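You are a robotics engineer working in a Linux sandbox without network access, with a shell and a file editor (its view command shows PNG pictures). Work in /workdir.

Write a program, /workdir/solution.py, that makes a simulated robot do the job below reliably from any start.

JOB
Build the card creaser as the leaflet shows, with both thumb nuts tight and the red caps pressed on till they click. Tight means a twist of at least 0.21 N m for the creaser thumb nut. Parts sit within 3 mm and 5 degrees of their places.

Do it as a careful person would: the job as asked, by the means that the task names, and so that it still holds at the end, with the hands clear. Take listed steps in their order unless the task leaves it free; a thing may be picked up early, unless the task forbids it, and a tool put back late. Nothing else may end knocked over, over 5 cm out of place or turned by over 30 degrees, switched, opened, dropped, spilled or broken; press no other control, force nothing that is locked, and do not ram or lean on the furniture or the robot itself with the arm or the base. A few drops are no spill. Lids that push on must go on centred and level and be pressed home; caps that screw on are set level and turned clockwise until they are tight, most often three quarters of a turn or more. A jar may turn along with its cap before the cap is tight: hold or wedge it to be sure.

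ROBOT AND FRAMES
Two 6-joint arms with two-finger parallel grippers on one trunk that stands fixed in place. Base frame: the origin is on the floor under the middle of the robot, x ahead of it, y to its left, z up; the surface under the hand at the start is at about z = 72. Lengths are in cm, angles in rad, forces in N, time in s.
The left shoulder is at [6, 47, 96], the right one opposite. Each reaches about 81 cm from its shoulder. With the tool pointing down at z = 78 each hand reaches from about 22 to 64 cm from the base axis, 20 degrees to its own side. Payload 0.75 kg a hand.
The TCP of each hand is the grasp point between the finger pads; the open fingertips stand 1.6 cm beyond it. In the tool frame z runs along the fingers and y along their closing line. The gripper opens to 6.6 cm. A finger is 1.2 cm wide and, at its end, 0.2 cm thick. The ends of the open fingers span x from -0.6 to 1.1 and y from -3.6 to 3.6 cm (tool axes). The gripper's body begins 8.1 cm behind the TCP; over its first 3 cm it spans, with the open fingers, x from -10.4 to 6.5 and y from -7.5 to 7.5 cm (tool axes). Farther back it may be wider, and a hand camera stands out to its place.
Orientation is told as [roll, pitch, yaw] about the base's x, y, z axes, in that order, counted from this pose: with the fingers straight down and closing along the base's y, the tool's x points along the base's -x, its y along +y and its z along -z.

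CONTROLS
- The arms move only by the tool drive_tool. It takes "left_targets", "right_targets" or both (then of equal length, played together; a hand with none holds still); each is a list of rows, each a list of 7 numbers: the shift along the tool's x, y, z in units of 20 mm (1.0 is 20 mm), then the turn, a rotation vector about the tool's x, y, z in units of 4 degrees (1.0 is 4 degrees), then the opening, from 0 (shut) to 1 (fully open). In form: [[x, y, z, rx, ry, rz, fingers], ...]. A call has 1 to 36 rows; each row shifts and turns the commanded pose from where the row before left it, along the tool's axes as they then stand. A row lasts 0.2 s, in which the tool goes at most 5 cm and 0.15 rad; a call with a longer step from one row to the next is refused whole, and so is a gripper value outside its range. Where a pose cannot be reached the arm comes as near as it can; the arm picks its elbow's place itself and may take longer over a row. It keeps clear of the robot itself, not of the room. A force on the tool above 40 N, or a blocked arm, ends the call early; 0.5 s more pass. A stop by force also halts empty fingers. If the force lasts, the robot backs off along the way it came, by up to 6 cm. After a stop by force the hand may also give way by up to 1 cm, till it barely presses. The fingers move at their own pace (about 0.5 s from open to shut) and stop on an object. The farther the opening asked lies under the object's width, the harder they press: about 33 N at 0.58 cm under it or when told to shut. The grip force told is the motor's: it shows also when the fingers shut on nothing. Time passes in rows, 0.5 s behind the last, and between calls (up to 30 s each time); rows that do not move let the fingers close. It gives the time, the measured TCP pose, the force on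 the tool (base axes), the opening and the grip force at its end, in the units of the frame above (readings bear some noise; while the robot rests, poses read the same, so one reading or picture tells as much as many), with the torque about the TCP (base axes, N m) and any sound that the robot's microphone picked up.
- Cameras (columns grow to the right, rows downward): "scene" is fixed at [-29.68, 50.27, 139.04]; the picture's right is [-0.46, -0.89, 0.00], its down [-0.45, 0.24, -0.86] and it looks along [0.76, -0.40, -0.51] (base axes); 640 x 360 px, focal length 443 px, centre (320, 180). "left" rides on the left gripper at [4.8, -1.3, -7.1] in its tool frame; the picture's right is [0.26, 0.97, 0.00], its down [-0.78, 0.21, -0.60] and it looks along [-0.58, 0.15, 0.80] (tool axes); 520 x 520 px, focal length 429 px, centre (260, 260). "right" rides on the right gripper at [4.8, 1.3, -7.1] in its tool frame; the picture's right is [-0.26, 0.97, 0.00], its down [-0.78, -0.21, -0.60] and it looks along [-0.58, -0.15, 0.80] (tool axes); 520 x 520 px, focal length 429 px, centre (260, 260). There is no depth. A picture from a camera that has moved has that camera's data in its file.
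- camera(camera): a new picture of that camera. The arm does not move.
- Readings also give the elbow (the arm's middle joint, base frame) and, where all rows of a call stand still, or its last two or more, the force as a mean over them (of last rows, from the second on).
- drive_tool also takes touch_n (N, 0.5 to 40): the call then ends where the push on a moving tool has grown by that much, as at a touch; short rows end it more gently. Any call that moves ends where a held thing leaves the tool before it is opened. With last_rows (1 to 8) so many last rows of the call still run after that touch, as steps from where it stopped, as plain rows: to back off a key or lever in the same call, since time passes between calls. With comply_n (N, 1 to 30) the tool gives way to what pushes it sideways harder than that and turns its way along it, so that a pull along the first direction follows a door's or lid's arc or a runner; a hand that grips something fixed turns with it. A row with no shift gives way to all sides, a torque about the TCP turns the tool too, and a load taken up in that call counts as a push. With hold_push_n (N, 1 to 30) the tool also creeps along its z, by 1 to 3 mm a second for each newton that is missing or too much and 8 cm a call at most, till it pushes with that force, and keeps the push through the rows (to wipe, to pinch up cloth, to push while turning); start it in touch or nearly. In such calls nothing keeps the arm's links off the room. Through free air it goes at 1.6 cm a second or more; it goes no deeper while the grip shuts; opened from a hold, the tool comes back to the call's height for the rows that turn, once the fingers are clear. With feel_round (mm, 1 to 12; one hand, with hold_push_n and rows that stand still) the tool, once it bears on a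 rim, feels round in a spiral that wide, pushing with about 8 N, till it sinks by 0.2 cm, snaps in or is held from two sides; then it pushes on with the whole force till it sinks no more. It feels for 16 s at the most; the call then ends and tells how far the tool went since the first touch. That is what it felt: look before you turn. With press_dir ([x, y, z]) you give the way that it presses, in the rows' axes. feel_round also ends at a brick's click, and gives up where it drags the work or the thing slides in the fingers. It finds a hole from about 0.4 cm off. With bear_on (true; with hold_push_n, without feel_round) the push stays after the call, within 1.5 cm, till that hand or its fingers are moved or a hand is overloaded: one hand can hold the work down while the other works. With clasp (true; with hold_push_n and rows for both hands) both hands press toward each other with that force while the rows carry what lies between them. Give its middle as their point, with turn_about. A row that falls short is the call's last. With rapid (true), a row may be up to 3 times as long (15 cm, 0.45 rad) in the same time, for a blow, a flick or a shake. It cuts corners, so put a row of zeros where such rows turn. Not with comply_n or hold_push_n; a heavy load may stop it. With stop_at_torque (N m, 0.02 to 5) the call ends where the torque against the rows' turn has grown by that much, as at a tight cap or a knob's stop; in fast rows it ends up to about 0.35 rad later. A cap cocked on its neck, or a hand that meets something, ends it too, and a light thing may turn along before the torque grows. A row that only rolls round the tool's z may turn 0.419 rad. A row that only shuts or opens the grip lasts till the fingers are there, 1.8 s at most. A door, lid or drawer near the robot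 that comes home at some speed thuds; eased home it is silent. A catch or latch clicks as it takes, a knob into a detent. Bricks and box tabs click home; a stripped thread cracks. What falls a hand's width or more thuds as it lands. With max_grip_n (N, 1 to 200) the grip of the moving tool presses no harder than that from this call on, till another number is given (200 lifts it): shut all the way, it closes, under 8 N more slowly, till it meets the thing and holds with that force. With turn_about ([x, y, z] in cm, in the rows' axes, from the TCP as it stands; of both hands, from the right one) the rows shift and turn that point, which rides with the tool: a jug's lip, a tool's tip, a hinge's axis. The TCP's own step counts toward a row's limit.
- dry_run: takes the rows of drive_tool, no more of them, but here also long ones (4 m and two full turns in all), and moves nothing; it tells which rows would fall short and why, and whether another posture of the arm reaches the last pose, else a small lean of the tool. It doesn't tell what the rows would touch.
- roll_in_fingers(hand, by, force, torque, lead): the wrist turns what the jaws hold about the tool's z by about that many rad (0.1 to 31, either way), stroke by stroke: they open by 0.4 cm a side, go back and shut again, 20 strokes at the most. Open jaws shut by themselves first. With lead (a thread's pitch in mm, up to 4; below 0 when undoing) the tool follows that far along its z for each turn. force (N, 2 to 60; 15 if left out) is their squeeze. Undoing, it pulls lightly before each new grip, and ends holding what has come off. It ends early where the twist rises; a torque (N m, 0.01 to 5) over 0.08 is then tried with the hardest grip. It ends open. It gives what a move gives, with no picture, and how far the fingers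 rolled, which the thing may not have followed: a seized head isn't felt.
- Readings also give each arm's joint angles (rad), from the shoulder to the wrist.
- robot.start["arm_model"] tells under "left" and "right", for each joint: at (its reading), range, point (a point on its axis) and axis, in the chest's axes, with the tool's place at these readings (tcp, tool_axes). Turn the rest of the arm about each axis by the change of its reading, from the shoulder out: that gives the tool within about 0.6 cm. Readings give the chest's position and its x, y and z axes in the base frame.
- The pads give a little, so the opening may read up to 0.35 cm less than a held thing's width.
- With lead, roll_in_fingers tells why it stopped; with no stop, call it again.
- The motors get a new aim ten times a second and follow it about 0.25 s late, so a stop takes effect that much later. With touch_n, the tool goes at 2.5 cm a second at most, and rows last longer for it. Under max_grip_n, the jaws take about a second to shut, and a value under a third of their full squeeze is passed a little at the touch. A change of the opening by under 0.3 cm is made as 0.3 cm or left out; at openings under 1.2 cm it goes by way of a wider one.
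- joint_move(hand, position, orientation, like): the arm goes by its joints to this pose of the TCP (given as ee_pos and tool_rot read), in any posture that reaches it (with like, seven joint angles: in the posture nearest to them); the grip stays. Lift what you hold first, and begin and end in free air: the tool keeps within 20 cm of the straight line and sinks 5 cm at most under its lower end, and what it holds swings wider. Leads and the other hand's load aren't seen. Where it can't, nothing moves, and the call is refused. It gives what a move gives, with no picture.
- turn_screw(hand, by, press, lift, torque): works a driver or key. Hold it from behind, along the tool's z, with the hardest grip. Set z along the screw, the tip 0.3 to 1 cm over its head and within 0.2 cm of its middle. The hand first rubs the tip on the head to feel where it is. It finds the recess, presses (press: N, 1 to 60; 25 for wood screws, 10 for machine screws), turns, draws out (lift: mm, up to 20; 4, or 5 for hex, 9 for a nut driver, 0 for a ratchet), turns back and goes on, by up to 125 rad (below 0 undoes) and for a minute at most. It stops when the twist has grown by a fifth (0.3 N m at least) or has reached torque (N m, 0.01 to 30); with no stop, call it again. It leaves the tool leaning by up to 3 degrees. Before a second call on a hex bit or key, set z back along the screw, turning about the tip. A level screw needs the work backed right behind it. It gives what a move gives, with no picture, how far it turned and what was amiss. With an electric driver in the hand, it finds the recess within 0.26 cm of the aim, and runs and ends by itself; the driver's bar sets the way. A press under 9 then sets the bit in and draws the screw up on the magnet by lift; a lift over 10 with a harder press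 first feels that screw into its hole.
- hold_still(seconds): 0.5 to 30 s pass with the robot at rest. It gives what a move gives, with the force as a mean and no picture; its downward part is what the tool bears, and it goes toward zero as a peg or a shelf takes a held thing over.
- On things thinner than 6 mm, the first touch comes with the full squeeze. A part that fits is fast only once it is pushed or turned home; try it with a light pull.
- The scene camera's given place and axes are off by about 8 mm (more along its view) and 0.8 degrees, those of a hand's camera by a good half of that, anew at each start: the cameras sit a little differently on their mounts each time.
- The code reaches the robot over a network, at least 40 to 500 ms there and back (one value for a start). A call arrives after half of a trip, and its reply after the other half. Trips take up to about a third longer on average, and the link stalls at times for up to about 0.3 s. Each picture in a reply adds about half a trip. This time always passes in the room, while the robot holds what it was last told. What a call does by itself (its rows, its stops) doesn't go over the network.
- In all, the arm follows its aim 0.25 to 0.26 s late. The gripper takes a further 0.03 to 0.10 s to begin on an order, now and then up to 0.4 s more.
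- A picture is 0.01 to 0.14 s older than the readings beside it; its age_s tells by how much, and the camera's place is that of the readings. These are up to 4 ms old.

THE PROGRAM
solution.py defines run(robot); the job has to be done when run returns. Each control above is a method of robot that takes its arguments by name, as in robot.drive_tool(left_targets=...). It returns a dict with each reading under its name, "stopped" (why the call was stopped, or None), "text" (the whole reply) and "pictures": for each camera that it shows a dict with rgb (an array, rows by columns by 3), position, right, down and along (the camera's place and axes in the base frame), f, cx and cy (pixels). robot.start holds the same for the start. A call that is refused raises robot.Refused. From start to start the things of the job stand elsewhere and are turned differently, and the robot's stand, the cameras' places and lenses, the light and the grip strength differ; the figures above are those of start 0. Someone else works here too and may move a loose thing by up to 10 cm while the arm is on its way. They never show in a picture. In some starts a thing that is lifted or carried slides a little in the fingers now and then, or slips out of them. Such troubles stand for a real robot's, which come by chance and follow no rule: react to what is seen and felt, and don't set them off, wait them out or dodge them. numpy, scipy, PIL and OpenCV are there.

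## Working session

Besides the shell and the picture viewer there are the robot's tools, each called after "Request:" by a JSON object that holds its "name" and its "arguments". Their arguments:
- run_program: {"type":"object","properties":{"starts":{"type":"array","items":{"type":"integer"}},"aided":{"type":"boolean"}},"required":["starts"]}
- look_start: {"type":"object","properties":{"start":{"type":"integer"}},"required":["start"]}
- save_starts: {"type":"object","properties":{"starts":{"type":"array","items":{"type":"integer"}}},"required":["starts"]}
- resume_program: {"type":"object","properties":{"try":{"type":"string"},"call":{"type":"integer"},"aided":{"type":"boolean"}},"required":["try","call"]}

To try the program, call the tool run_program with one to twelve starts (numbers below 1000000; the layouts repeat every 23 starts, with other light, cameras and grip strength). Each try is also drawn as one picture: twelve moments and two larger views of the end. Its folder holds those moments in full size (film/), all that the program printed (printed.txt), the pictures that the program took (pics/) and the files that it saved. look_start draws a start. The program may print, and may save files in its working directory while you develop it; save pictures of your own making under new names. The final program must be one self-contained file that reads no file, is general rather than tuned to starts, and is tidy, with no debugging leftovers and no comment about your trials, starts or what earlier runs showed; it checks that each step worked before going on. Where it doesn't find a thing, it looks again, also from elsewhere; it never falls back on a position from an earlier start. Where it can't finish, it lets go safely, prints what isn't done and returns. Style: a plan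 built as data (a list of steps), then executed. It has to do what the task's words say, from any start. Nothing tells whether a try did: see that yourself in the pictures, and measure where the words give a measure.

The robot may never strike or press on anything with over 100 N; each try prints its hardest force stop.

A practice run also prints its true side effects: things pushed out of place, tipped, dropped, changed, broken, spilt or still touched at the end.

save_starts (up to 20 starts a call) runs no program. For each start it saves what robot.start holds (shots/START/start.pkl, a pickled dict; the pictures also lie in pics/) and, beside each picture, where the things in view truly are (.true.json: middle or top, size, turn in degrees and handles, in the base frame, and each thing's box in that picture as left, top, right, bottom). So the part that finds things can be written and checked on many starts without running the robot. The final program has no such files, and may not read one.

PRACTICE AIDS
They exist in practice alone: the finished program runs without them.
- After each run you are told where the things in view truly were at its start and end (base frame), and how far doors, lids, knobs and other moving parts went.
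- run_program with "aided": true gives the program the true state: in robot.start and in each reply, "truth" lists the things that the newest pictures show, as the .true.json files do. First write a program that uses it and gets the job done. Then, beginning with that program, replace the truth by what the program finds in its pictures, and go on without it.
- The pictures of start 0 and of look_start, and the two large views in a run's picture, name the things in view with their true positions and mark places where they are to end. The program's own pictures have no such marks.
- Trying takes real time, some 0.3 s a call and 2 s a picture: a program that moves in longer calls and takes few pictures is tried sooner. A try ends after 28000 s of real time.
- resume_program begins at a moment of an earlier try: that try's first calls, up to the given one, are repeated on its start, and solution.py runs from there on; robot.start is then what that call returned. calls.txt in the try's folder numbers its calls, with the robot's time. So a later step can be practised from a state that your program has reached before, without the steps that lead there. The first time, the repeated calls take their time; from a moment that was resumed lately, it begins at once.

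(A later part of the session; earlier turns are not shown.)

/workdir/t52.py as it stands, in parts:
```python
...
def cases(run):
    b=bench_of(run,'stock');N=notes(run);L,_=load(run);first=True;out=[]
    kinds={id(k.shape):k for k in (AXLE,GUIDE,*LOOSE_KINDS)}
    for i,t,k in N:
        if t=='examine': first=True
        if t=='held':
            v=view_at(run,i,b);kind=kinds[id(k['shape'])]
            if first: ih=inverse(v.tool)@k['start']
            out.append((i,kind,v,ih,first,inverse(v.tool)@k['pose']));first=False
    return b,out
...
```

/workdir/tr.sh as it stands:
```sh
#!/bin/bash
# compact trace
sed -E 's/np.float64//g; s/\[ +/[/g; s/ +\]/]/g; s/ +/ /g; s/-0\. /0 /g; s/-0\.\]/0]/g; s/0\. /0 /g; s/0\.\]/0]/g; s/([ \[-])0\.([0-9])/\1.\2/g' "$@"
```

```bash
cd /workdir && export OMP_NUM_THREADS=1; sed -i 's/kinds={id(k.shape):k/kinds={tuple(k.shape.half):k/; s/kinds\[id(k\[.shape.\])\]/kinds[tuple(k["shape"].half)]/' t52.py; python3 t52.py axle,guide 037_start56 037_start57 037_start53 | ./tr.sh
```

```text
56 94 axle .76 265 new [.07 .03 0 0 -.01 0] old [.64 3.15 -.06] vs truth [.2 -.1 -.1]
56 97 axle .75 265 new [.07 .03 -.01 0 -.01 0] old [.62 6.68 -.38] vs truth [.3 -.1 -.1]
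56 100 axle .77 265 new [.06 .02 .01 0 -.01 0] old [-.03 10.05 -.38] vs truth [.3 -.1 0]
56 103 axle .77 265 new [.06 .02 .01 0 0 0] old [-.13 9.96 -.4] vs truth [.3 -.1 0]
56 132 axle .71 263 new [.02 -.04 .01 -.01 .01 0] old [.01 .02 .01] vs truth [.4 0 0]
56 135 axle .72 263 new [.04 -.03 -.01 0 0 0] old [.02 .01 .01] vs truth [.3 .1 0]
57 98 axle .67 273 new [0 .02 -.04 0 0 0] old [-.03 0 .01] vs truth [-.2 -.2 .2]
57 101 axle .73 274 new [-.01 .02 -.03 0 0 0] old [-.1 .07 .01] vs truth [-.1 -.2 .1]
57 115 axle .72 275 new [-.01 .02 -.04 0 .02 0] old [-.05 .01 .02] vs truth [-.1 -.1 .1]
57 149 axle .73 276 new [-.03 -.01 0 0 0 0] old [-.05 .02 0] vs truth [-.1 -.2 .2]
57 152 axle .74 274 new [0 0 .01 0 -.01 0] old [0 .01 -.01] vs truth [-.2 -.1 .1]
57 1209 guide .80 264 new [.28 .02 -.29 -.01 .06 .01] old [.2 1.48 .02] vs truth [0 -.2 -.1]
57 1212 guide .84 265 new [.28 .03 -.35 0 .05 0] old [.19 1.44 .01] vs truth [0 -.2 0]
57 1215 guide .88 269 new [.33 .05 -.38 0 .06 -.01] old [.4 .88 -.02] vs truth [0 -.3 -.1]
57 1219 guide .86 266 new [.3 .03 -.33 -.01 .06 0] old [.38 .6 0] vs truth [-.3 -.1 -.1]
57 1265 guide .96 154 new [0 -.07 .02 -.02 .01 .01] old [.01 .04 .01] vs truth [0 -.4 -.4]
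57 1268 guide .92 153 new [0 -.07 .01 -.02 -.01 0] old [.01 .03 .01] vs truth [.1 -.2 -.4]
57 1288 guide .88 237 new [.04 -.2 -.34 0 -.01 -.01] old [.08 -.38 -.03] vs truth [-.2 -.2 -.2]
57 1292 guide .88 238 new [.12 -.22 -.42 0 -.04 0] old [.13 -.4 -.04] vs truth [-.2 -.4 .1]
57 1310 guide .87 265 new [.2 -.12 -.15 -.01 .04 0] old [.28 1.05 -.03] vs truth [.1 -.2 -.4]
57 1313 guide .86 264 new [.2 -.12 -.15 -.01 .04 0] old [.28 .86 -.02] vs truth [.1 -.2 -.4]
57 1316 guide .87 267 new [.26 -.09 -.26 -.01 .03 0] old [.3 .54 -.01] vs truth [0 -.3 -.1]
53 96 axle .80 319 new [.17 -.08 -.05 -.01 0 0] old [.09 .1 .02] vs truth [-.5 -.3 .4]
53 99 axle .77 319 new [.17 -.08 -.06 0 0 0] old [.04 .14 .02] vs truth [-.2 -.2 .1]
53 131 axle .74 334 new [.06 -.08 .01 -.01 .01 0] old [.01 .06 .02] vs truth [-.4 -.4 .4]
53 134 axle .74 328 new [.05 -.08 .08 0 .01 0] old [0 .13 .01] vs truth [-.2 -.2 .1]
53 1077 guide .82 306 new [.43 -.11 -.3 -.01 .06 .01] old [-.32 .15 -.08] vs truth [-.4 -.5 .2]
53 1081 guide .86 306 new [.46 -.1 -.35 -.01 .06 -.01] old [-.02 2.09 -.24] vs truth [0 -.2 -.1]
53 1085 guide .76 310 new [.48 -.08 -.39 0 .05 0] old [.01 2.03 -.25] vs truth [-.4 -.2 -.1]
```

```bash
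cd /workdir && wc -l src/*.py
```

```text
   109 src/a_geom.py
   121 src/b_shapes.py
    82 src/c_parts.py
    65 src/d_links.py
    91 src/d_room.py
   148 src/e_arm.py
   162 src/f_view.py
   100 src/g_calibrate.py
   169 src/h_find.py
   198 src/i_plan.py
   126 src/m_bench.py
   260 src/n_handle.py
   403 src/p_build.py
  2034 total
```

```bash
cd /workdir && cat src/p_build.py
```

```text
# ---------------------------------------------------------------- fitting parts

AXLE_MIDDLE, LAYER, ATTEMPTS = 3.9, 1.4, 9
AXLE_TOP = AXLE_MIDDLE + AXLE.height / 2
SEARCH = [0 * X] * 2 + [radius * turn(2.4 * k * Z) @ X for k, radius in enumerate(np.linspace(0.07, 0.22, 14))]
NUT_GAP, THREAD_LEAD, TIGHT, JOINT_DRAG = 4.0, 0.125, 0.21, 0.06


@dataclass(eq=False)
class Step:
    """A part and its place in the base's frame.

    meets: the height at which its foot meets its hole, axle or post
    proud: how far above its place it comes to rest until it is fastened
    fasten: the action that takes it home from there
    """
    name: str
    kind: Kind
    place: np.ndarray
    meets: float
    proud: float = 0.0
    fasten: str = None

    @property
    def side(self):
        return int(np.sign(self.place[1, 3]))

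    def seat(self, base):
        entry = self.meets + self.kind.height / 2 - self.place[2, 3] - self.proud
        return Seat(base @ shifted(self.place, self.proud * Z), entry,
                    fall=entry - self.kind.height if self.kind in (WHEEL, RING, SLEEVE) else 0)


class Builder(Handler):
    """Puts the creaser together.

    leans tells for each side how far the loose axle's tip stands off its place;
    placed is the part that has been let go at the present step's place.
    """

    def __init__(self, robot):
        super().__init__(robot)
        self.fitted, self.leans, self.placed = [], {1: 0 * X, -1: 0 * X}, None

    def place_of(self, step):
        """A step's place in the base's frame, with its axle's lean."""
        share = 1 if step.kind is AXLE else (step.meets == AXLE_TOP) * step.place[2, 3] / AXLE_TOP
        return shifted(step.place, share * self.leans.get(step.side, 0))

    def shape_with(self, steps):
        return functools.reduce(lambda shape, step: shape.joined(step.kind.shape, self.place_of(step)), steps, BASE)

    def remodel(self):
        self.creaser.shape = self.shape_with(self.fitted)

    def sight_creaser(self, view):
        """The creaser's pose as an arm makes it out from where it is."""
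        fit = fit_edges(self.creaser.shape, self.creaser.pose, [view], (10, 8) + FINE, (0.2, 0.2, 0.06, 0.003, 0.003, 0.01),
                        self.things(self.creaser, self.board))
        trace("creaser", fit.support, fit.count, difference(fit.pose, self.creaser.pose), shape=self.creaser.shape, pose=fit.pose)  #DEV
        return fit

    def locate_creaser(self):
        """Finds the creaser anew, in case it has been moved."""
        middle, yaw = apply(self.creaser.pose, BASE_MIDDLE + 4 * Z), heading_of(self.creaser.pose)
        for swing in (0, 50, -50):
            view = self.look_at(self.nearest_arm(middle), middle, swing, -15, 34)
            for guess in [self.creaser.pose, *base_guesses(view, yaw + np.arange(-0.6, 0.7, 0.15))[:6]]:
                fit = fit_edges(self.creaser.shape, levelled(guess, PLATE_Z), [view], (14, 12, 10, 8) + FINE,
                                (3, 3, 0.05, 0.003, 0.003, 0.2), self.things(self.creaser, self.board), 6)
                trace("locate", fit.support, fit.count, difference(fit.pose, self.creaser.pose), shape=self.creaser.shape, pose=fit.pose)  #DEV
                if fit.support > 0.5 and fit.count > 100:
                    self.creaser.pose = levelled(fit.pose, PLATE_Z)
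                    return

    def sight_tip(self, side, view, base):
        start = base @ pose((0, side * AXLE_Y, AXLE_TOP - 1) + self.leans[side])
        fit = fit_edges(PEG.shape, start, [view], (12, 8) + FINE, (0.3, 0.3, 0.01, 0.02, 0.02, 0.02), [Thing(BASE, base)], spacing=3)
        if fit.count > 20 and fit.support > 0.5:
            self.leans[side] = apply(inverse(base), fit.pose[:3, 3]) * (1, 1, 0) - side * AXLE_Y * Y
        trace("tip", side, fit.support, fit.count, self.leans[side][:2], shape=PEG.shape, pose=fit.pose)  #DEV

    def sight_tips(self, view):
        """Measures both axles' lean against the base and its posts; gives the base's pose."""
        stacked = [Part(step.kind, self.creaser.pose @ step.place) for step in self.fitted]
        base = fit_edges(BASE, self.creaser.pose, [view], (10, 8) + FINE, (0.2, 0.2, 0.06, 0.003, 0.003, 0.01),
                         self.things(self.creaser, self.board) + stacked).pose
        for side in self.leans:
            self.sight_tip(side, view, base)
        self.remodel()
        return base

    def straighten_axles(self):
        """Pinches each leaning axle by its tip and stands it upright, so that the bridge's holes will find it."""
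        middle, errors = apply(self.creaser.pose, (AXLE_TOP - 2) * Z), {1: 0 * X, -1: 0 * X}
        for _ in range(6):
            base = self.sight_tips(self.look_at(self.nearest_arm(middle), middle, 0, -10, 24))
            side = max(self.leans, key=lambda side: norm(self.leans[side]))
            if norm(self.leans[side]) < 0.12:
                return
            place = base @ pose((0, side * AXLE_Y, AXLE_TOP - 1) + self.leans[side])
            picks = [(pick, arm) for arm in self.arms.values() for pick in pick_options(arm.links, PEG, place, self.things(), False)]
            if not picks:
                return
            pick, arm = min(picks, key=lambda option: option[0].cost)
            arm.opening = pick.gap
            self.travel(arm, arm.links.joints(backed(pick.tool, HOVER)), 2.0)
            arm.glide(pick.tool)
            arm.settle(pick.tool, 0.1, 0.2)
            arm.set_fingers(0)
            errors[side] = errors[side] + (0.7 * self.leans[side] if errors[side].any() else 1e-6)
            arm.settle(shifted(pick.tool, -base[:3, :3] @ (self.leans[side] + errors[side])), 0.04, 0.3)
            arm.set_fingers(pick.gap)
            arm.glide(backed(arm.tool, HOVER))
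            self.leans[side] = 0 * X

    def clear_sight(self, arm, view):
        """The creaser's pose from the view, or from a little aside or above if that shows too little of it."""
        fits, here = [self.sight_creaser(view)], arm.tool
        asides = np.array([shifted(here, way * 4.5 * here[:3, 1] + 2 * Z) for way in (1, -1)] + [backed(here, 6)])
        cost = posture_cost(arm.links, asides) + room_cost(clearance(asides, arm.balls, self.things(arm.held)) - 1)
        for aside in asides[np.isfinite(cost)]:
            if fits[-1].count < 150 or fits[-1].support < 0.4:
                arm.glide(aside)
                fits.append(self.sight_creaser(arm.look()))
                arm.glide(here)
        fit = max(fits, key=lambda fit: fit.support * min(fit.count, 150))
        if fit.support * min(fit.count, 150) < 40:
            raise Setback("the creaser isn't where it was")
        return fit.pose

    @staticmethod
    def line_up(arm, place):
        """The tool's pose with the held part in a place, turned about its axis as little as need be."""
        held = arm.tool @ arm.in_hand
        if arm.held.shape.turned:
            place = pose(place[:3, 3], turn_onto(held[:3, 2], place[:3, 2]) @ held[:3, :3])
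        elif place[:3, 0] @ held[:3, 0] < 0:
            place = spun(place, np.pi)
        return place @ inverse(arm.in_hand)

    def enter(self, arm, step, seat):
        """Starts the held part on its hole, axle or post with light pushes; gives the tool's pose with the part seated."""
        lean = self.creaser.pose[:3, :3] @ self.leans[step.side] if step.meets == AXLE_TOP else 0
        for k, offset in enumerate(SEARCH):
            if k % 4 == 3:
                self.measure_held(arm, arm.look())
            if k % 4 == 3 or k == 0:
                home = self.line_up(arm, seat.pose)
            aim = shifted(home, lean + offset + seat.entry * Z)
            if k == 0:
                arm.glide(shifted(aim, 0.8 * Z))
            arm.settle(shifted(aim, 0.3 * Z), 0.07, 0.17, 0.03 if step.kind.shape.turned else 0.007, 5)
            above = difference(arm.tool, aim)  #DEV
            arm.touching = True
            arm.nudge(shifted(aim, -0.7 * Z), 0.2)
            trace("push", k, above[[0, 1, 2, 5]], difference(arm.tool, shifted(home, seat.entry * Z)), arm.force)  #DEV
            entered = arm.tool[2, 3] < aim[2, 3] - (0.48 if step.kind is BRIDGE else 0.35)
            if not entered:
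                arm.nudge(shifted(aim, 0.5 * Z))
            arm.touching = False
            if entered:
                return home
        raise Setback(f"the {step.kind.name} didn't go on")

    @staticmethod
    def lower(arm, goal):
        """Slides the held part down in stages, and stops where it sticks."""
        stage, stuck = 0.6 if arm.held.kind in (BRIDGE, GUIDE) else 2.2, 0
        while (height := arm.tool[2, 3] - goal[2, 3]) > 0.3:
            aim = shifted(goal, max(height - stage, 0) * Z)
            arm.glide(aim, 0.5)
            stuck = max(stuck + arm.tool[2, 3] - aim[2, 3] - 0.15, 0)
            trace("lowered", difference(arm.tool, goal), arm.force, stuck)  #DEV
            if stuck > 1:
                raise Setback(f"the {arm.held.kind.name} stuck on its way down")
        arm.settle(shifted(goal, (arm.tool - goal)[2, 3] * Z), 0.07, 0.3, tries=2)

    def bring(self, step):
        """Moves a part for the step: to its place, or to a rest on the way there."""
        if not any(part.kind is step.kind for part in self.parts):
            self.search(step.kind, self.creaser.pose[:3, 3])
        if step.kind is BRIDGE:
            self.straighten_axles()
        parts = [part for part in self.parts if part.kind is step.kind]
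        move = self.choose(parts, step.seat(self.creaser.pose))
        trace("==", step.name, move.cost, move.arm and move.arm.hand, move.pick and np.degrees(angle(move.pick.tool[:3, 2], -Z)), len(move.seats or ()))  #DEV
        hardship = move.pick.cost + self.misgiving(move.pick.tool) if np.isfinite(move.cost) else np.inf
        if hardship > 2 * AWKWARD and any(self.shove(part, hardship - 1) for part in parts):
            return
        if not np.isfinite(move.cost):
            raise Setback(f"no {step.kind.name} was found that the arms can bring to its place")
        arm, part = move.arm, move.part
        self.take(move)
        seat, tool, drop, view = self.carry(arm, move.seats)
        if not seat.entry:
            return self.put_down(arm, seat, tool, drop)
        seat, self.placed, arm.snapped = step.seat(self.clear_sight(arm, view)), part, False
        try:
            home = self.enter(arm, step, seat)
            self.lower(arm, shifted(home, drop * Z))
        except Setback:
            arm.touching, self.placed = True, None if arm.held else part
            arm.glide(shifted(arm.tool, (tool[2, 3] + seat.entry + OVER_SEAT - arm.tool[2, 3]) * Z), 0.5)
            raise
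        self.let_go(arm, home[2, 3] + max(seat.entry + 2.5, 6) - arm.tool[2, 3], open_gap(part.kind, 0.8))

    def confirm(self, step):
        """Sees that the part has come to its place, looking from other sides as long as there is doubt."""
        part, self.placed, middle = self.placed, None, apply(self.creaser.pose, step.place[:3, 3])
        part.pose, part.score = self.creaser.pose @ step.place, 0
        for swing in (None, 0, 70, -70):
            view = self.busy_arm.look() if swing is None else self.look_at(self.nearest_arm(middle), middle, swing, 15, 22)
            base = self.sight_creaser(view)
            place, others = base.pose @ self.place_of(step), [Thing(self.creaser.shape, base.pose)]
            fits = [fit_edges(part.shape, shifted(place, height * Z), [view], (12, 8) + FINE, (0.2, 0.2, 0.3, 0.05, 0.05, 0.05), others)
                    for height in {0, step.proud}]
            fit = max(fits, key=lambda fit: fit.support)
            miss, colour = difference(fit.pose, place), colour_match(part.kind, fit.pose, [view], others)
            trace("check", fit.support, fit.count, colour, miss, shape=part.shape, pose=fit.pose)  #DEV
            if fit.count > 40 and fit.support > 0.55 and colour > 0.1 and norm(miss[:2]) < 0.5:
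                part.pose, part.score = self.creaser.pose @ inverse(base.pose) @ fit.pose, fit.support
                if -0.3 < miss[2] < step.proud + 0.3:
                    break
        else:
            raise Setback(f"the {step.kind.name} hasn't come to its place")
        if base.support > 0.55 and base.count > 200:
            self.creaser.pose = levelled(between(self.creaser.pose, base.pose, 3)[1], PLATE_Z)
        if step.kind in (AXLE, WHEEL, RING):
            self.sight_tip(step.side, view, base.pose)
        self.placed = part

    def sight_placed(self, arm):
        """Brings the placed part's position up to date as an arm makes it out from close by."""
        part = self.placed
        fit = fit_edges(part.shape, pose(part.centre), [arm.look()], (12, 8) + FINE, (0.3, 0.3, 0.3, 0.01, 0.01, 0.01), spacing=3)
        trace("placed", fit.support, fit.count, apply(inverse(self.creaser.pose), fit.pose[:3, 3]), shape=part.shape, pose=fit.pose)  #DEV
        if fit.support < 0.4:
            arm.glide(backed(arm.tool, HOVER))
            raise Setback(f"the {part.kind.name} is lost from sight")
        part.pose = fit.pose

    @staticmethod
    def try_twist(arm, path):
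        """Turns the gripped nut by small steps till it proves free, or as tight as it gets; gives the twist that it took."""
        step, twists = unit(path[1] - path[0]) * 0.045, []
        for _ in range(14):
            arm.send(np.tile(arm.command + step, (3, 1)))
            twists.append(arm.twist - JOINT_DRAG)
            trace("twist", (arm.command - arm.read)[5] * 1000, arm.read[5] * 1000, np.array(arm.reply[arm.hand + "_torque"]), arm.force)  #DEV
            latest = np.mean(twists[-2:]) if len(twists) > 1 else 0
            steady = len(twists) > 3 and latest < np.mean(twists[-4:-2]) + 0.005
            if latest > 1.45 * TIGHT or steady and not 0.4 * TIGHT < latest < 1.1 * TIGHT:
                break
        return np.mean(sorted(twists)[-2:])

    def tighten(self, step):
        """Screws the placed nut down stroke by stroke, and stops once it has withstood the twist that makes it tight."""
        nut, start = self.placed, self.placed.centre
        hub = apply(self.creaser.pose, step.place[:3, 3] - 0.45 * Z)
        cost, tools, arm = min(((*widest_stroke(arm.links, hub, NUT_GAP, self.things(nut)), arm) for arm in self.arms.values()),
                               key=lambda option: option[0])
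        if not np.isfinite(cost):
            raise Setback("the nut can't be reached for turning")
        sweep, stalled, arm.opening = np.radians(5) * len(tools), False, NUT_GAP
        trace("stroke", arm.hand, cost, len(tools), np.degrees(angle(tools[0, :3, 2], -Z)))  #DEV
        tools = shifted(tools, -hub - 0.45 * Z - np.linspace(0, 1.3 * THREAD_LEAD * sweep / (2 * np.pi), len(tools))[:, None] * Z)
        self.travel(arm, arm.links.joints(backed(shifted(tools[0], start), 3)))
        arm.glide(shifted(tools[0], start))
        for _ in range(int(2 * np.pi * step.proud / THREAD_LEAD / sweep * 1.6) + 5):
            self.sight_placed(arm)
            path = arm.links.joints(shifted(tools, nut.centre))
            arm.settle(shifted(tools[0], nut.centre), 0.08, 0.15)
            arm.set_fingers(0)
            arm.touching, twist = True, 0
            if stalled:
                stalled, twist = False, self.try_twist(arm, path)
            else:
                arm.follow(path, 3.0, stop_at_torque=0.18)
                stalled = bool(arm.reply["stopped"]) or arm.twist > TIGHT
                trace("turned", arm.twist, arm.gap, difference(arm.tool, shifted(tools[-1], nut.centre)))  #DEV
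            arm.set_fingers(NUT_GAP)
            arm.touching, seated = False, nut.centre[2] < hub[2] + 0.45 + 0.25
            if twist > TIGHT and seated:
                return arm.glide(backed(arm.tool, HOVER))
            back = path[:np.linalg.norm(path - arm.joints, axis=1).argmin() + 1]
            arm.follow(np.vstack([arm.joints, back[::-1]]), 3.8)
        arm.glide(backed(arm.tool, HOVER))
        raise Setback("the nut doesn't get tight")

    def press_home(self, step):
        """Presses on the placed cap with the shut fingertips, harder and harder till it clicks."""
        cap = self.placed
        if self.busy_arm.snapped:
            return
        top = cap.centre + CAP.height / 2 * Z
        headings, leans = (a.ravel() for a in np.meshgrid(np.radians(np.arange(0, 360, 15)), np.radians([0, 10, 20, 30, 40])))
        tools = pose(top + 0.5 * np.sin(leans)[:, None] * Z, facing(headings, leans)) @ pose(-FINGER_TIP - 0.5 * (leans > 0)[:, None] * X)
        room = room_cost(clearance(tools, gripper_balls(2.0), self.things(cap), 1))
        costs = {arm: posture_cost(arm.links, tools, shifted(tools, HOVER * Z)) + room + 2 * leans for arm in self.arms.values()}
        arm = min(costs, key=lambda arm: costs[arm].min())
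        tool, arm.opening, arm.snapped = tools[costs[arm].argmin()], 2.0, False
        self.travel(arm, arm.links.joints(shifted(tool, 2.5 * Z)))
        self.sight_placed(arm)
        tool = shifted(tool, cap.centre + CAP.height / 2 * Z - top)
        arm.set_fingers(0)
        arm.glide(shifted(tool, 0.6 * Z))
        arm.settle(shifted(tool, 0.2 * Z), 0.08, 0.15)
        arm.touching, pushed = True, 0
        arm.nudge(shifted(tool, -0.2 * Z))
        while not arm.snapped and pushed < 36 and arm.tool[2, 3] > tool[2, 3] - 0.6:
            arm.press(3)
            pushed += 3
            trace("press", pushed, difference(arm.tool, tool), arm.force)  #DEV
        stood = arm.tool[2, 3] > tool[2, 3] - 0.6
        arm.press(-pushed)
        self.let_go(arm, HOVER, 2.0)
        if not arm.snapped and not stood:
            raise Setback("the fingers slid off the cap")

    def make_way(self, steps):
        """Moves the parts that lie too awkwardly, or would once the creaser has grown, to better places."""
        for kind in sorted(LOOSE_KINDS, key=lambda kind: norm(kind.shape.half)):
            last = max(k for k, step in enumerate(steps) if step.kind is kind)
            later, self.tried = [Thing(self.shape_with(steps[:last]), self.creaser.pose)], []
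            for _ in range(ATTEMPTS // 2):
                try:
                    self.recover()
                    if not any(self.ease(part, steps[last].seat(self.creaser.pose), later) for part in self.parts if part.kind is kind):
                        break
                except Setback as setback:
                    trace("setback", setback)  #DEV
                    self.locate_creaser()

    def ease(self, part, seat, later):
        """Carries or pushes a part to where it will be easier to take, if that is worth it; tells whether it did."""
        cost = self.pick_cost(part.kind, part.pose, self.things(part) + later)
        if cost < AWKWARD:
            return False
        move = self.plan_move(part, [seat, *self.rests_for(part, later)], later)
        now = move.pick.cost if np.isfinite(move.cost) else np.inf
        trace("== ease", part.kind.name, cost, now, move.cost)  #DEV
        if now > AWKWARD and self.shove(part, min(now, cost, np.inf if part.kind is BRIDGE else 9) - 1):
            return True
        if now < cost - 0.8:
            self.take(move)
            self.put_down(move.arm, *self.carry(move.arm, move.seats)[:3])
        return now < cost - 0.8

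    def carry_out(self, step):
        """Does a step, going back over it after each setback."""
        trouble, self.tried, self.placed = None, [], None
        for _ in range(ATTEMPTS):
            try:
                if trouble:
                    self.locate_creaser()
                if self.placed is None:
                    self.recover()
                    self.bring(step)
                if self.placed is not None:
                    self.confirm(step)
                    if step.fasten:
                        getattr(self, step.fasten)(step)
                        self.confirm(replace(step, proud=0))
                    self.parts.remove(self.placed)
                    self.fitted.append(step)
                    return self.remodel()
                trouble = None
            except Setback as setback:
                trouble = setback
                trace("setback", setback)  #DEV
        raise trouble or Setback(f"the {step.kind.name} took too many moves")


def leaflet():
    """The steps of the job, in the leaflet's order."""
    sides, across = (("left", 1), ("right", -1)), turn(np.pi / 2 * Z)
    steps = [Step(f"{name} axle", AXLE, pose((0, side * AXLE_Y, AXLE_MIDDLE)), 0) for name, side in sides]
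    for layer in range(5):
        steps += [Step(f"{kind.name} of layer {layer + 1}", kind, pose((0, side * (-1) ** layer * AXLE_Y, (layer + 0.5) * LAYER)), AXLE_TOP)
                  for kind, side in ((RING, -1), (WHEEL, 1))]
    steps += [Step(f"{name} sleeve", SLEEVE, pose((0, side * POST_Y, SLEEVE.height / 2)), POST_TOP) for name, side in sides]
    steps += [Step("bridge", BRIDGE, pose((0, 0, 7.6), across), POST_TOP)]
    steps += [Step(f"{name} nut", NUT, pose((0, side * POST_Y, 8.9)), POST_TOP, 0.75, "tighten") for name, side in sides]
    steps += [Step(f"{name} cap", CAP, pose((0, side * AXLE_Y, 9.2)), AXLE_TOP, 0.15, "press_home") for name, side in sides]
    return steps + [Step("feed guide", GUIDE, pose((*SLOT, 2.68)), 0)]


def run(robot):
    steps, builder = leaflet(), Builder(robot)
    try:
        builder.take_stock(builder.survey())
        checkpoint(builder, "stock")  #DEV
        builder.make_way(steps)
        for step in steps:
            checkpoint(builder, len(builder.fitted))  #DEV
            builder.carry_out(step)
        print("The creaser is built.")
    except Setback as setback:
        print(f"Stopped because {setback}. Not done:", ", ".join(step.name for step in steps[len(builder.fitted):]))
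    builder.withdraw()
```

```bash
cd /workdir && cat src/a_geom.py src/b_shapes.py src/c_parts.py
```

```text
"""Builds the card creaser: finds each part with the hand cameras, grips it, and fits it as the leaflet shows.

Lengths are in cm and angles in rad. Poses are 4x4 matrices in the robot's base frame.
"""
import copy
import functools
import itertools
from dataclasses import dataclass, field, replace

import cv2
import numpy as np
from scipy.linalg import block_diag
from scipy.spatial.transform import Rotation

X, Y, Z = np.eye(3)
HANDS = ("left", "right")
TABLE_Z, BOARD_Z, PLATE_Z = 72.0, 73.2, 75.0


class Setback(Exception):
    """An attempt went wrong; the step can be tried again."""


# ---------------------------------------------------------------- geometry

def unit(v):
    v = np.asarray(v, float)
    return v / np.maximum(np.linalg.norm(v, axis=-1, keepdims=True), 1e-12)


def norm(v):
    return float(np.linalg.norm(v))


def angle(a, b):
    return float(np.arccos(np.clip(unit(a) @ unit(b), -1, 1)))


def turn(rotvec):
    rotvec = np.asarray(rotvec, float)
    return cv2.Rodrigues(rotvec)[0] if rotvec.ndim == 1 else Rotation.from_rotvec(rotvec).as_matrix()


def rotvec(matrix):
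    return Rotation.from_matrix(matrix).as_rotvec()


def turn_onto(a, b):
    """The smallest rotation that takes direction a to direction b."""
    axis = np.cross(a, b)
    if norm(axis) < 1e-9:
        axis = np.cross(a, X if abs(a[0]) < 0.9 else Y)
    return turn(unit(axis) * angle(a, b))


def pose(position=(0, 0, 0), rotation=None):
    rotation = np.eye(3) if rotation is None else rotation
    out = np.zeros(np.broadcast_shapes(np.shape(position)[:-1], rotation.shape[:-2]) + (4, 4))
    out[..., :3, :3], out[..., :3, 3], out[..., 3, 3] = rotation, position, 1
    return out


def inverse(frame):
    back = np.swapaxes(frame[..., :3, :3], -1, -2)
    return pose(-(back @ frame[..., :3, 3:])[..., 0], back)


def apply(frame, points):
    return points @ frame[:3, :3].T + frame[:3, 3]


def shifted(frame, shift):
    out = np.array(frame)
    out[..., :3, 3] += shift
    return out


def nudged(frame, change):
    """The frame shifted by change[:3] and turned about its own origin by change[3:]."""
    return pose(frame[:3, 3] + change[:3], turn(change[3:6]) @ frame[:3, :3])


def difference(frame, origin):
    return np.r_[frame[:3, 3] - origin[:3, 3], rotvec(frame[:3, :3] @ origin[:3, :3].T)]


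def heading_of(frame):
    return np.arctan2(frame[1, 0], frame[0, 0])


def levelled(frame, z):
    return pose((*frame[:2, 3], z), turn(heading_of(frame) * Z))


def spun(frame, by):
    """The frame turned about its own z axis."""
    return frame @ pose(rotation=turn(np.multiply.outer(by, Z)))


def solve_robustly(residuals, start, weights, scales, rounds=3):
    """Gauss-Newton in which residuals far beyond their scale lose their say."""
    x = np.array(start, float)
    for _ in range(rounds):
        r = residuals(x)
        jacobian = np.stack([(residuals(x + 1e-5 * e) - r) / 1e-5 for e in np.eye(len(x))], 1)
        w = weights / (1 + (r / scales) ** 2) ** 2
        x -= np.linalg.solve(jacobian.T @ (jacobian * w[:, None]) + 1e-6 * np.eye(len(x)), jacobian.T @ (w * r))
    return x


# ---------------------------------------------------------------- shapes

def segment(a, b, spacing):
    a, b = np.asarray(a, float), np.asarray(b, float)
    count = max(1, int(norm(b - a) / spacing))
    return a + ((np.arange(count) + 0.5) / count)[:, None] * (b - a), np.tile(unit(b - a), (count, 1))


def circle(centre, radius, spacing):
    a = np.linspace(0, 2 * np.pi, max(8, int(2 * np.pi * radius / spacing)), endpoint=False)
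    out = np.c_[np.cos(a), np.sin(a), 0 * a]
    return centre + radius * out, np.cross(Z, out)


@dataclass
class Shape:
    """A rigid thing as it stands in the finished creaser.

    turned: (x, y, profile) of each round body; a profile lists (radius, z, is the rim sharp) from foot to top
    blocks: (low corner, high corner) of each box
    holes: (x, y, z, radius) of each hole's mouth
    lines: further straight edges
    """
    turned: list = field(default_factory=list)
    blocks: list = field(default_factory=list)
    holes: list = field(default_factory=list)
    lines: list = field(default_factory=list)

    def __post_init__(self):
        self.drums = [(x, y, min(a[0], b[0]), a[1], b[1]) for x, y, profile in self.turned
                      for a, b in zip(profile, profile[1:]) if b[1] > a[1]]
        bodies = [np.vstack([circle(np.array([x, y, z]), r, r / 4)[0] for r, z, _ in profile])
                  for x, y, profile in self.turned]
        bodies += [np.array(list(itertools.product(*zip(low, high)))) for low, high in self.blocks]
        self.bodies, self.corners = bodies, np.vstack(bodies)
        self.half = np.abs(self.corners).max(0)

    def joined(self, other, place):
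        """This shape with another one standing upright at a place on it."""
        x, y, z = place[:3, 3]
        blocks = [np.sort(apply(place, np.array(block)), 0) for block in other.blocks]
        turned = [(x, y, [(r, z + height, is_sharp) for r, height, is_sharp in profile]) for _, _, profile in other.turned]
        return Shape(self.turned + turned, self.blocks + blocks, self.holes, self.lines)

    def edges(self, eye, spacing):
        """Points and tangents of the edges that show from an eye (own frame), and which of them rim a hole."""
        found = [segment(a, b, spacing) for a, b in self.lines]
        for low, high in self.blocks:
            corners = np.array(list(itertools.product(*zip(low, high))))
            found += [segment(corners[i], corners[i | bit], spacing) for i in range(8) for bit in (1, 2, 4)
                      if not i & bit]
        for x, y, profile in self.turned:
            found += self.round_edges(np.array([x, y, 0.0]), profile, eye, spacing)
        plain = sum(len(points) for points, _ in found)
        found += [circle(np.array([x, y, z]), r, spacing) for x, y, z, r in self.holes]
        points, tangents = np.vstack([e[0] for e in found]), np.vstack([e[1] for e in found])
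        seen = ~self.hides(points, eye)
        return points[seen], tangents[seen], (np.arange(len(points)) >= plain)[seen]

    @staticmethod
    def round_edges(foot, profile, eye, spacing):
        outline = np.array([(0, profile[0][1])] + [p[:2] for p in profile] + [(0, profile[-1][1])])
        normals = unit(np.diff(outline, axis=0)[:, ::-1] * [1, -1])
        sight, found = eye - foot, []
        for k, (r, z, sharp) in enumerate(profile):
            points, tangents = circle(foot + z * Z, r, spacing)
            if not sharp:
                out = (points - foot)[:, :2] / r
                facing = [n[0] * (out @ sight[:2] - r) + n[1] * (sight[2] - z) > 0 for n in normals[k:k + 2]]
                points, tangents = points[facing[0] != facing[1]], tangents[facing[0] != facing[1]]
            found.append((points, tangents))
        for (r0, z0), (r1, z1), n in zip(outline[1:], outline[2:], normals[1:]):
            cosine = (r0 - n[1] / n[0] * (sight[2] - z0)) / max(norm(sight[:2]), 1e-9) if n[0] > 0.1 else 2
            for side in (1, -1) if abs(cosine) < 1 else ():
                a = np.arctan2(sight[1], sight[0]) + side * np.arccos(cosine)
                out = np.array([np.cos(a), np.sin(a), 0])
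                found.append(segment(foot + r0 * out + z0 * Z, foot + r1 * out + z1 * Z, spacing))
        return found

    def may_hide(self, points, eye):
        """A quick test: does the shape come near the lines of sight to the points at all?"""
        middle = points.mean(0)
        nearest = middle + np.clip(-middle @ (eye - middle) / norm(eye - middle) ** 2, 0, 1) * (eye - middle)
        return norm(nearest) < norm(self.half) + np.linalg.norm(points - middle, axis=1).max()

    def hides(self, points, eye, skin=0.02):
        """Which of the points lie behind the shape as seen from the eye (own frame)."""
        way = eye - points
        way = np.where(np.abs(way) < 1e-9, 1e-9, way)
        hidden = np.zeros(len(points), bool)
        for low, high in self.blocks:
            a, b = (np.add(low, skin) - points) / way, (np.subtract(high, skin) - points) / way
            hidden |= np.maximum(np.minimum(a, b).max(1), 0) < np.minimum(np.maximum(a, b).min(1), 1)
        flat = (way[:, :2] ** 2).sum(1)
        for x, y, r, z0, z1 in self.drums:
            off = points[:, :2] - (x, y)
            middle = -(off * way[:, :2]).sum(1) / flat
            half = np.sqrt(np.maximum(middle ** 2 - ((off ** 2).sum(1) - (r - skin) ** 2) / flat, 0))
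            a, b = (z0 + skin - points[:, 2]) / way[:, 2], (z1 - skin - points[:, 2]) / way[:, 2]
            hidden |= (np.maximum(np.maximum(middle - half, np.minimum(a, b)), 0)
                       < np.minimum(np.minimum(middle + half, np.maximum(a, b)), 1))
        return hidden

    def distance(self, points):
        """Distance of points (own frame) from the solid; below zero inside it."""
        gaps = [np.abs(points - np.add(low, high) / 2) - np.subtract(high, low) / 2 for low, high in self.blocks]
        for x, y, profile in self.turned:
            z0, z1 = profile[0][1], profile[-1][1]
            gaps.append(np.stack([np.hypot(points[..., 0] - x, points[..., 1] - y) - max(p[0] for p in profile),
                                  np.abs(points[..., 2] - (z0 + z1) / 2) - (z1 - z0) / 2], -1))
        return np.min([np.linalg.norm(np.maximum(g, 0), axis=-1) + np.minimum(g.max(-1), 0) for g in gaps], 0)


def round_shape(profile, bore=0.0, ends=(0, -1)):
    return Shape(turned=[(0, 0, profile)], holes=[(0, 0, profile[end][1], bore) for end in ends if bore])


def block_shape(half, holes=()):
    return Shape(blocks=[(np.negative(half), np.array(half))],
                 holes=[(x, 0, side * half[2], r) for x, r in holes for side in (1, -1)])


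# ---------------------------------------------------------------- the things of the job

AXLE_Y, POST_Y, POST_TOP = 2.2, 7.5, 9.85
SLOT = np.array([-4.78, -1.205])


def outline(low, high):
    corners = [(low[0], low[1], 0), (low[0], high[1], 0), (high[0], high[1], 0), (high[0], low[1], 0)]
    return list(zip(corners, corners[1:] + corners[:1]))


BASE = Shape(blocks=[((-7.18, -9.48, -1.55), (3.96, 9.48, 0))],
             turned=[(0, y, [(0.39, 0, False), (0.39, POST_TOP - 0.2, False), (0.295, POST_TOP, True)])
                     for y in (POST_Y, -POST_Y)],
             holes=[(0, y, 0, 0.58) for y in (AXLE_Y, -AXLE_Y)],
             lines=outline(SLOT - (1.715, 0.296), SLOT + (1.715, 0.296)))
BOARD = Shape(blocks=[((-13.2, -38.0, TABLE_Z - PLATE_Z), (16.8, 38.0, BOARD_Z - PLATE_Z))])


@dataclass(eq=False)
class Kind:
    """A sort of part.

    tones: its colours, each as a middle and a spread in the logs of brightness, red/green and green/blue,
    all counted from the colour of the base
    holds: the points (x, z) at which it may be gripped, the best first; the fingers close along its y
    rights_itself: the lean from which it settles upright when it is let go
    """
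    name: str
    count: int
    shape: Shape
    tones: list
    holds: tuple = ((0, 0), (0, 0.3))
    rights_itself: float = 0.0
    reversible: bool = True

    @property
    def width(self):
        return 2 * self.shape.half[1]

    @property
    def height(self):
        return 2 * self.shape.half[2]

    @property
    def spins(self):
        """The turns about its axis that leave it looking the same."""
        return np.radians(np.arange(0, 360, 15 if self.shape.turned else 180))


def sharp(*profile):
    return [(r, z, True) for r, z in profile]


AXLE = Kind("axle", 2, round_shape(sharp((0.5, -5.25), (0.5, 4.56), (0.5, 4.84), (0.5, 5.05), (0.33, 5.25))),
            [], holds=((0, 0), (0, 2)), reversible=False)
WHEEL = Kind("wheel", 5, round_shape(sharp((1.32, -0.7), (1.32, -0.49), (2.57, -0.49), (2.57, 0.49), (1.32, 0.49),
                                           (1.32, 0.7)), 0.52),
             [((-0.1, -0.42, -0.45), (0.6, 0.17, 0.15))], rights_itself=0.55)
RING = Kind("ring", 5, round_shape(sharp((1.4, -0.66), (1.4, 0.66)), 0.52),
            [((0.72, 0.1, 0.12), (0.35, 0.06, 0.06))], rights_itself=0.7)
SLEEVE = Kind("sleeve", 2, round_shape(sharp((1.19, -3.52), (1.19, 3.52)), 0.43),
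              [((-0.8, 0.05, 0.04), (0.45, 0.06, 0.07)), ((-1.15, 0.22, 0.26), (0.3, 0.09, 0.1))], holds=((0, 1.2), (0, 2.4)))
BRIDGE = Kind("bridge", 1, block_shape((9.2, 1.7, 0.49), [(-POST_Y, 0.42), (-AXLE_Y, 0.52), (AXLE_Y, 0.52), (POST_Y, 0.42)]),
              [((-0.05, 0.7, 0.78), (0.5, 0.13, 0.25))], holds=((0, 0.25), (2, 0.25), (-2, 0.25), (4, 0.25), (-4, 0.25)))
CAP = Kind("cap", 2, round_shape([(r, z, False) for r, z in ((0.92, -0.9), (0.98, -0.84), (0.98, 0.63), (0.86, 0.78), (0.64, 0.9))],
                                 0.59, (0,)),
           [((-0.2, 1.25, 0.12), (0.5, 0.3, 0.16))], rights_itself=0.36, reversible=False)
NUT = Kind("nut", 2, round_shape(sharp((0.8, -0.8), (0.8, -0.3), (1.46, -0.3), (1.46, 0.8)), 0.46),
           [((-0.2, 0.36, 1.1), (0.7, 0.13, 0.3))], holds=((0, 0.2), (0, 0.45)), rights_itself=0.36, reversible=False)
GUIDE = Kind("guide", 1, block_shape((1.6, 0.25, 4.0)), [((0.1, 0.22, 1.2), (0.6, 0.1, 0.3))], holds=((0, 1), (0, 2.5)))
PEG = Kind("axle tip", 2, round_shape([(0.5, -1.0, False), *sharp((0.5, 0.31), (0.5, 0.59), (0.5, 0.8), (0.33, 1.0))]), [],
           holds=((0, 0),), reversible=False)
LOOSE_KINDS = (WHEEL, RING, BRIDGE, CAP, NUT, SLEEVE)

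RACK_TOP = 76.0
GUIDE_IN_RACK, AXLES_IN_RACK = np.array([0, -6.5, 1.8]), np.array([(0, 6.0, 3.05), (0, 0, 3.05)])
RACK = Shape(blocks=[((-2.77, -9.9, BOARD_Z - RACK_TOP), (2.77, 8.95, 0))])
FULL_RACK = Shape(blocks=RACK.blocks + [(GUIDE_IN_RACK - GUIDE.shape.half, GUIDE_IN_RACK + GUIDE.shape.half)],
                  turned=[(x, y, [(0.5, 0, False), (0.5, z + 5.05, True)]) for x, y, z in AXLES_IN_RACK])
```

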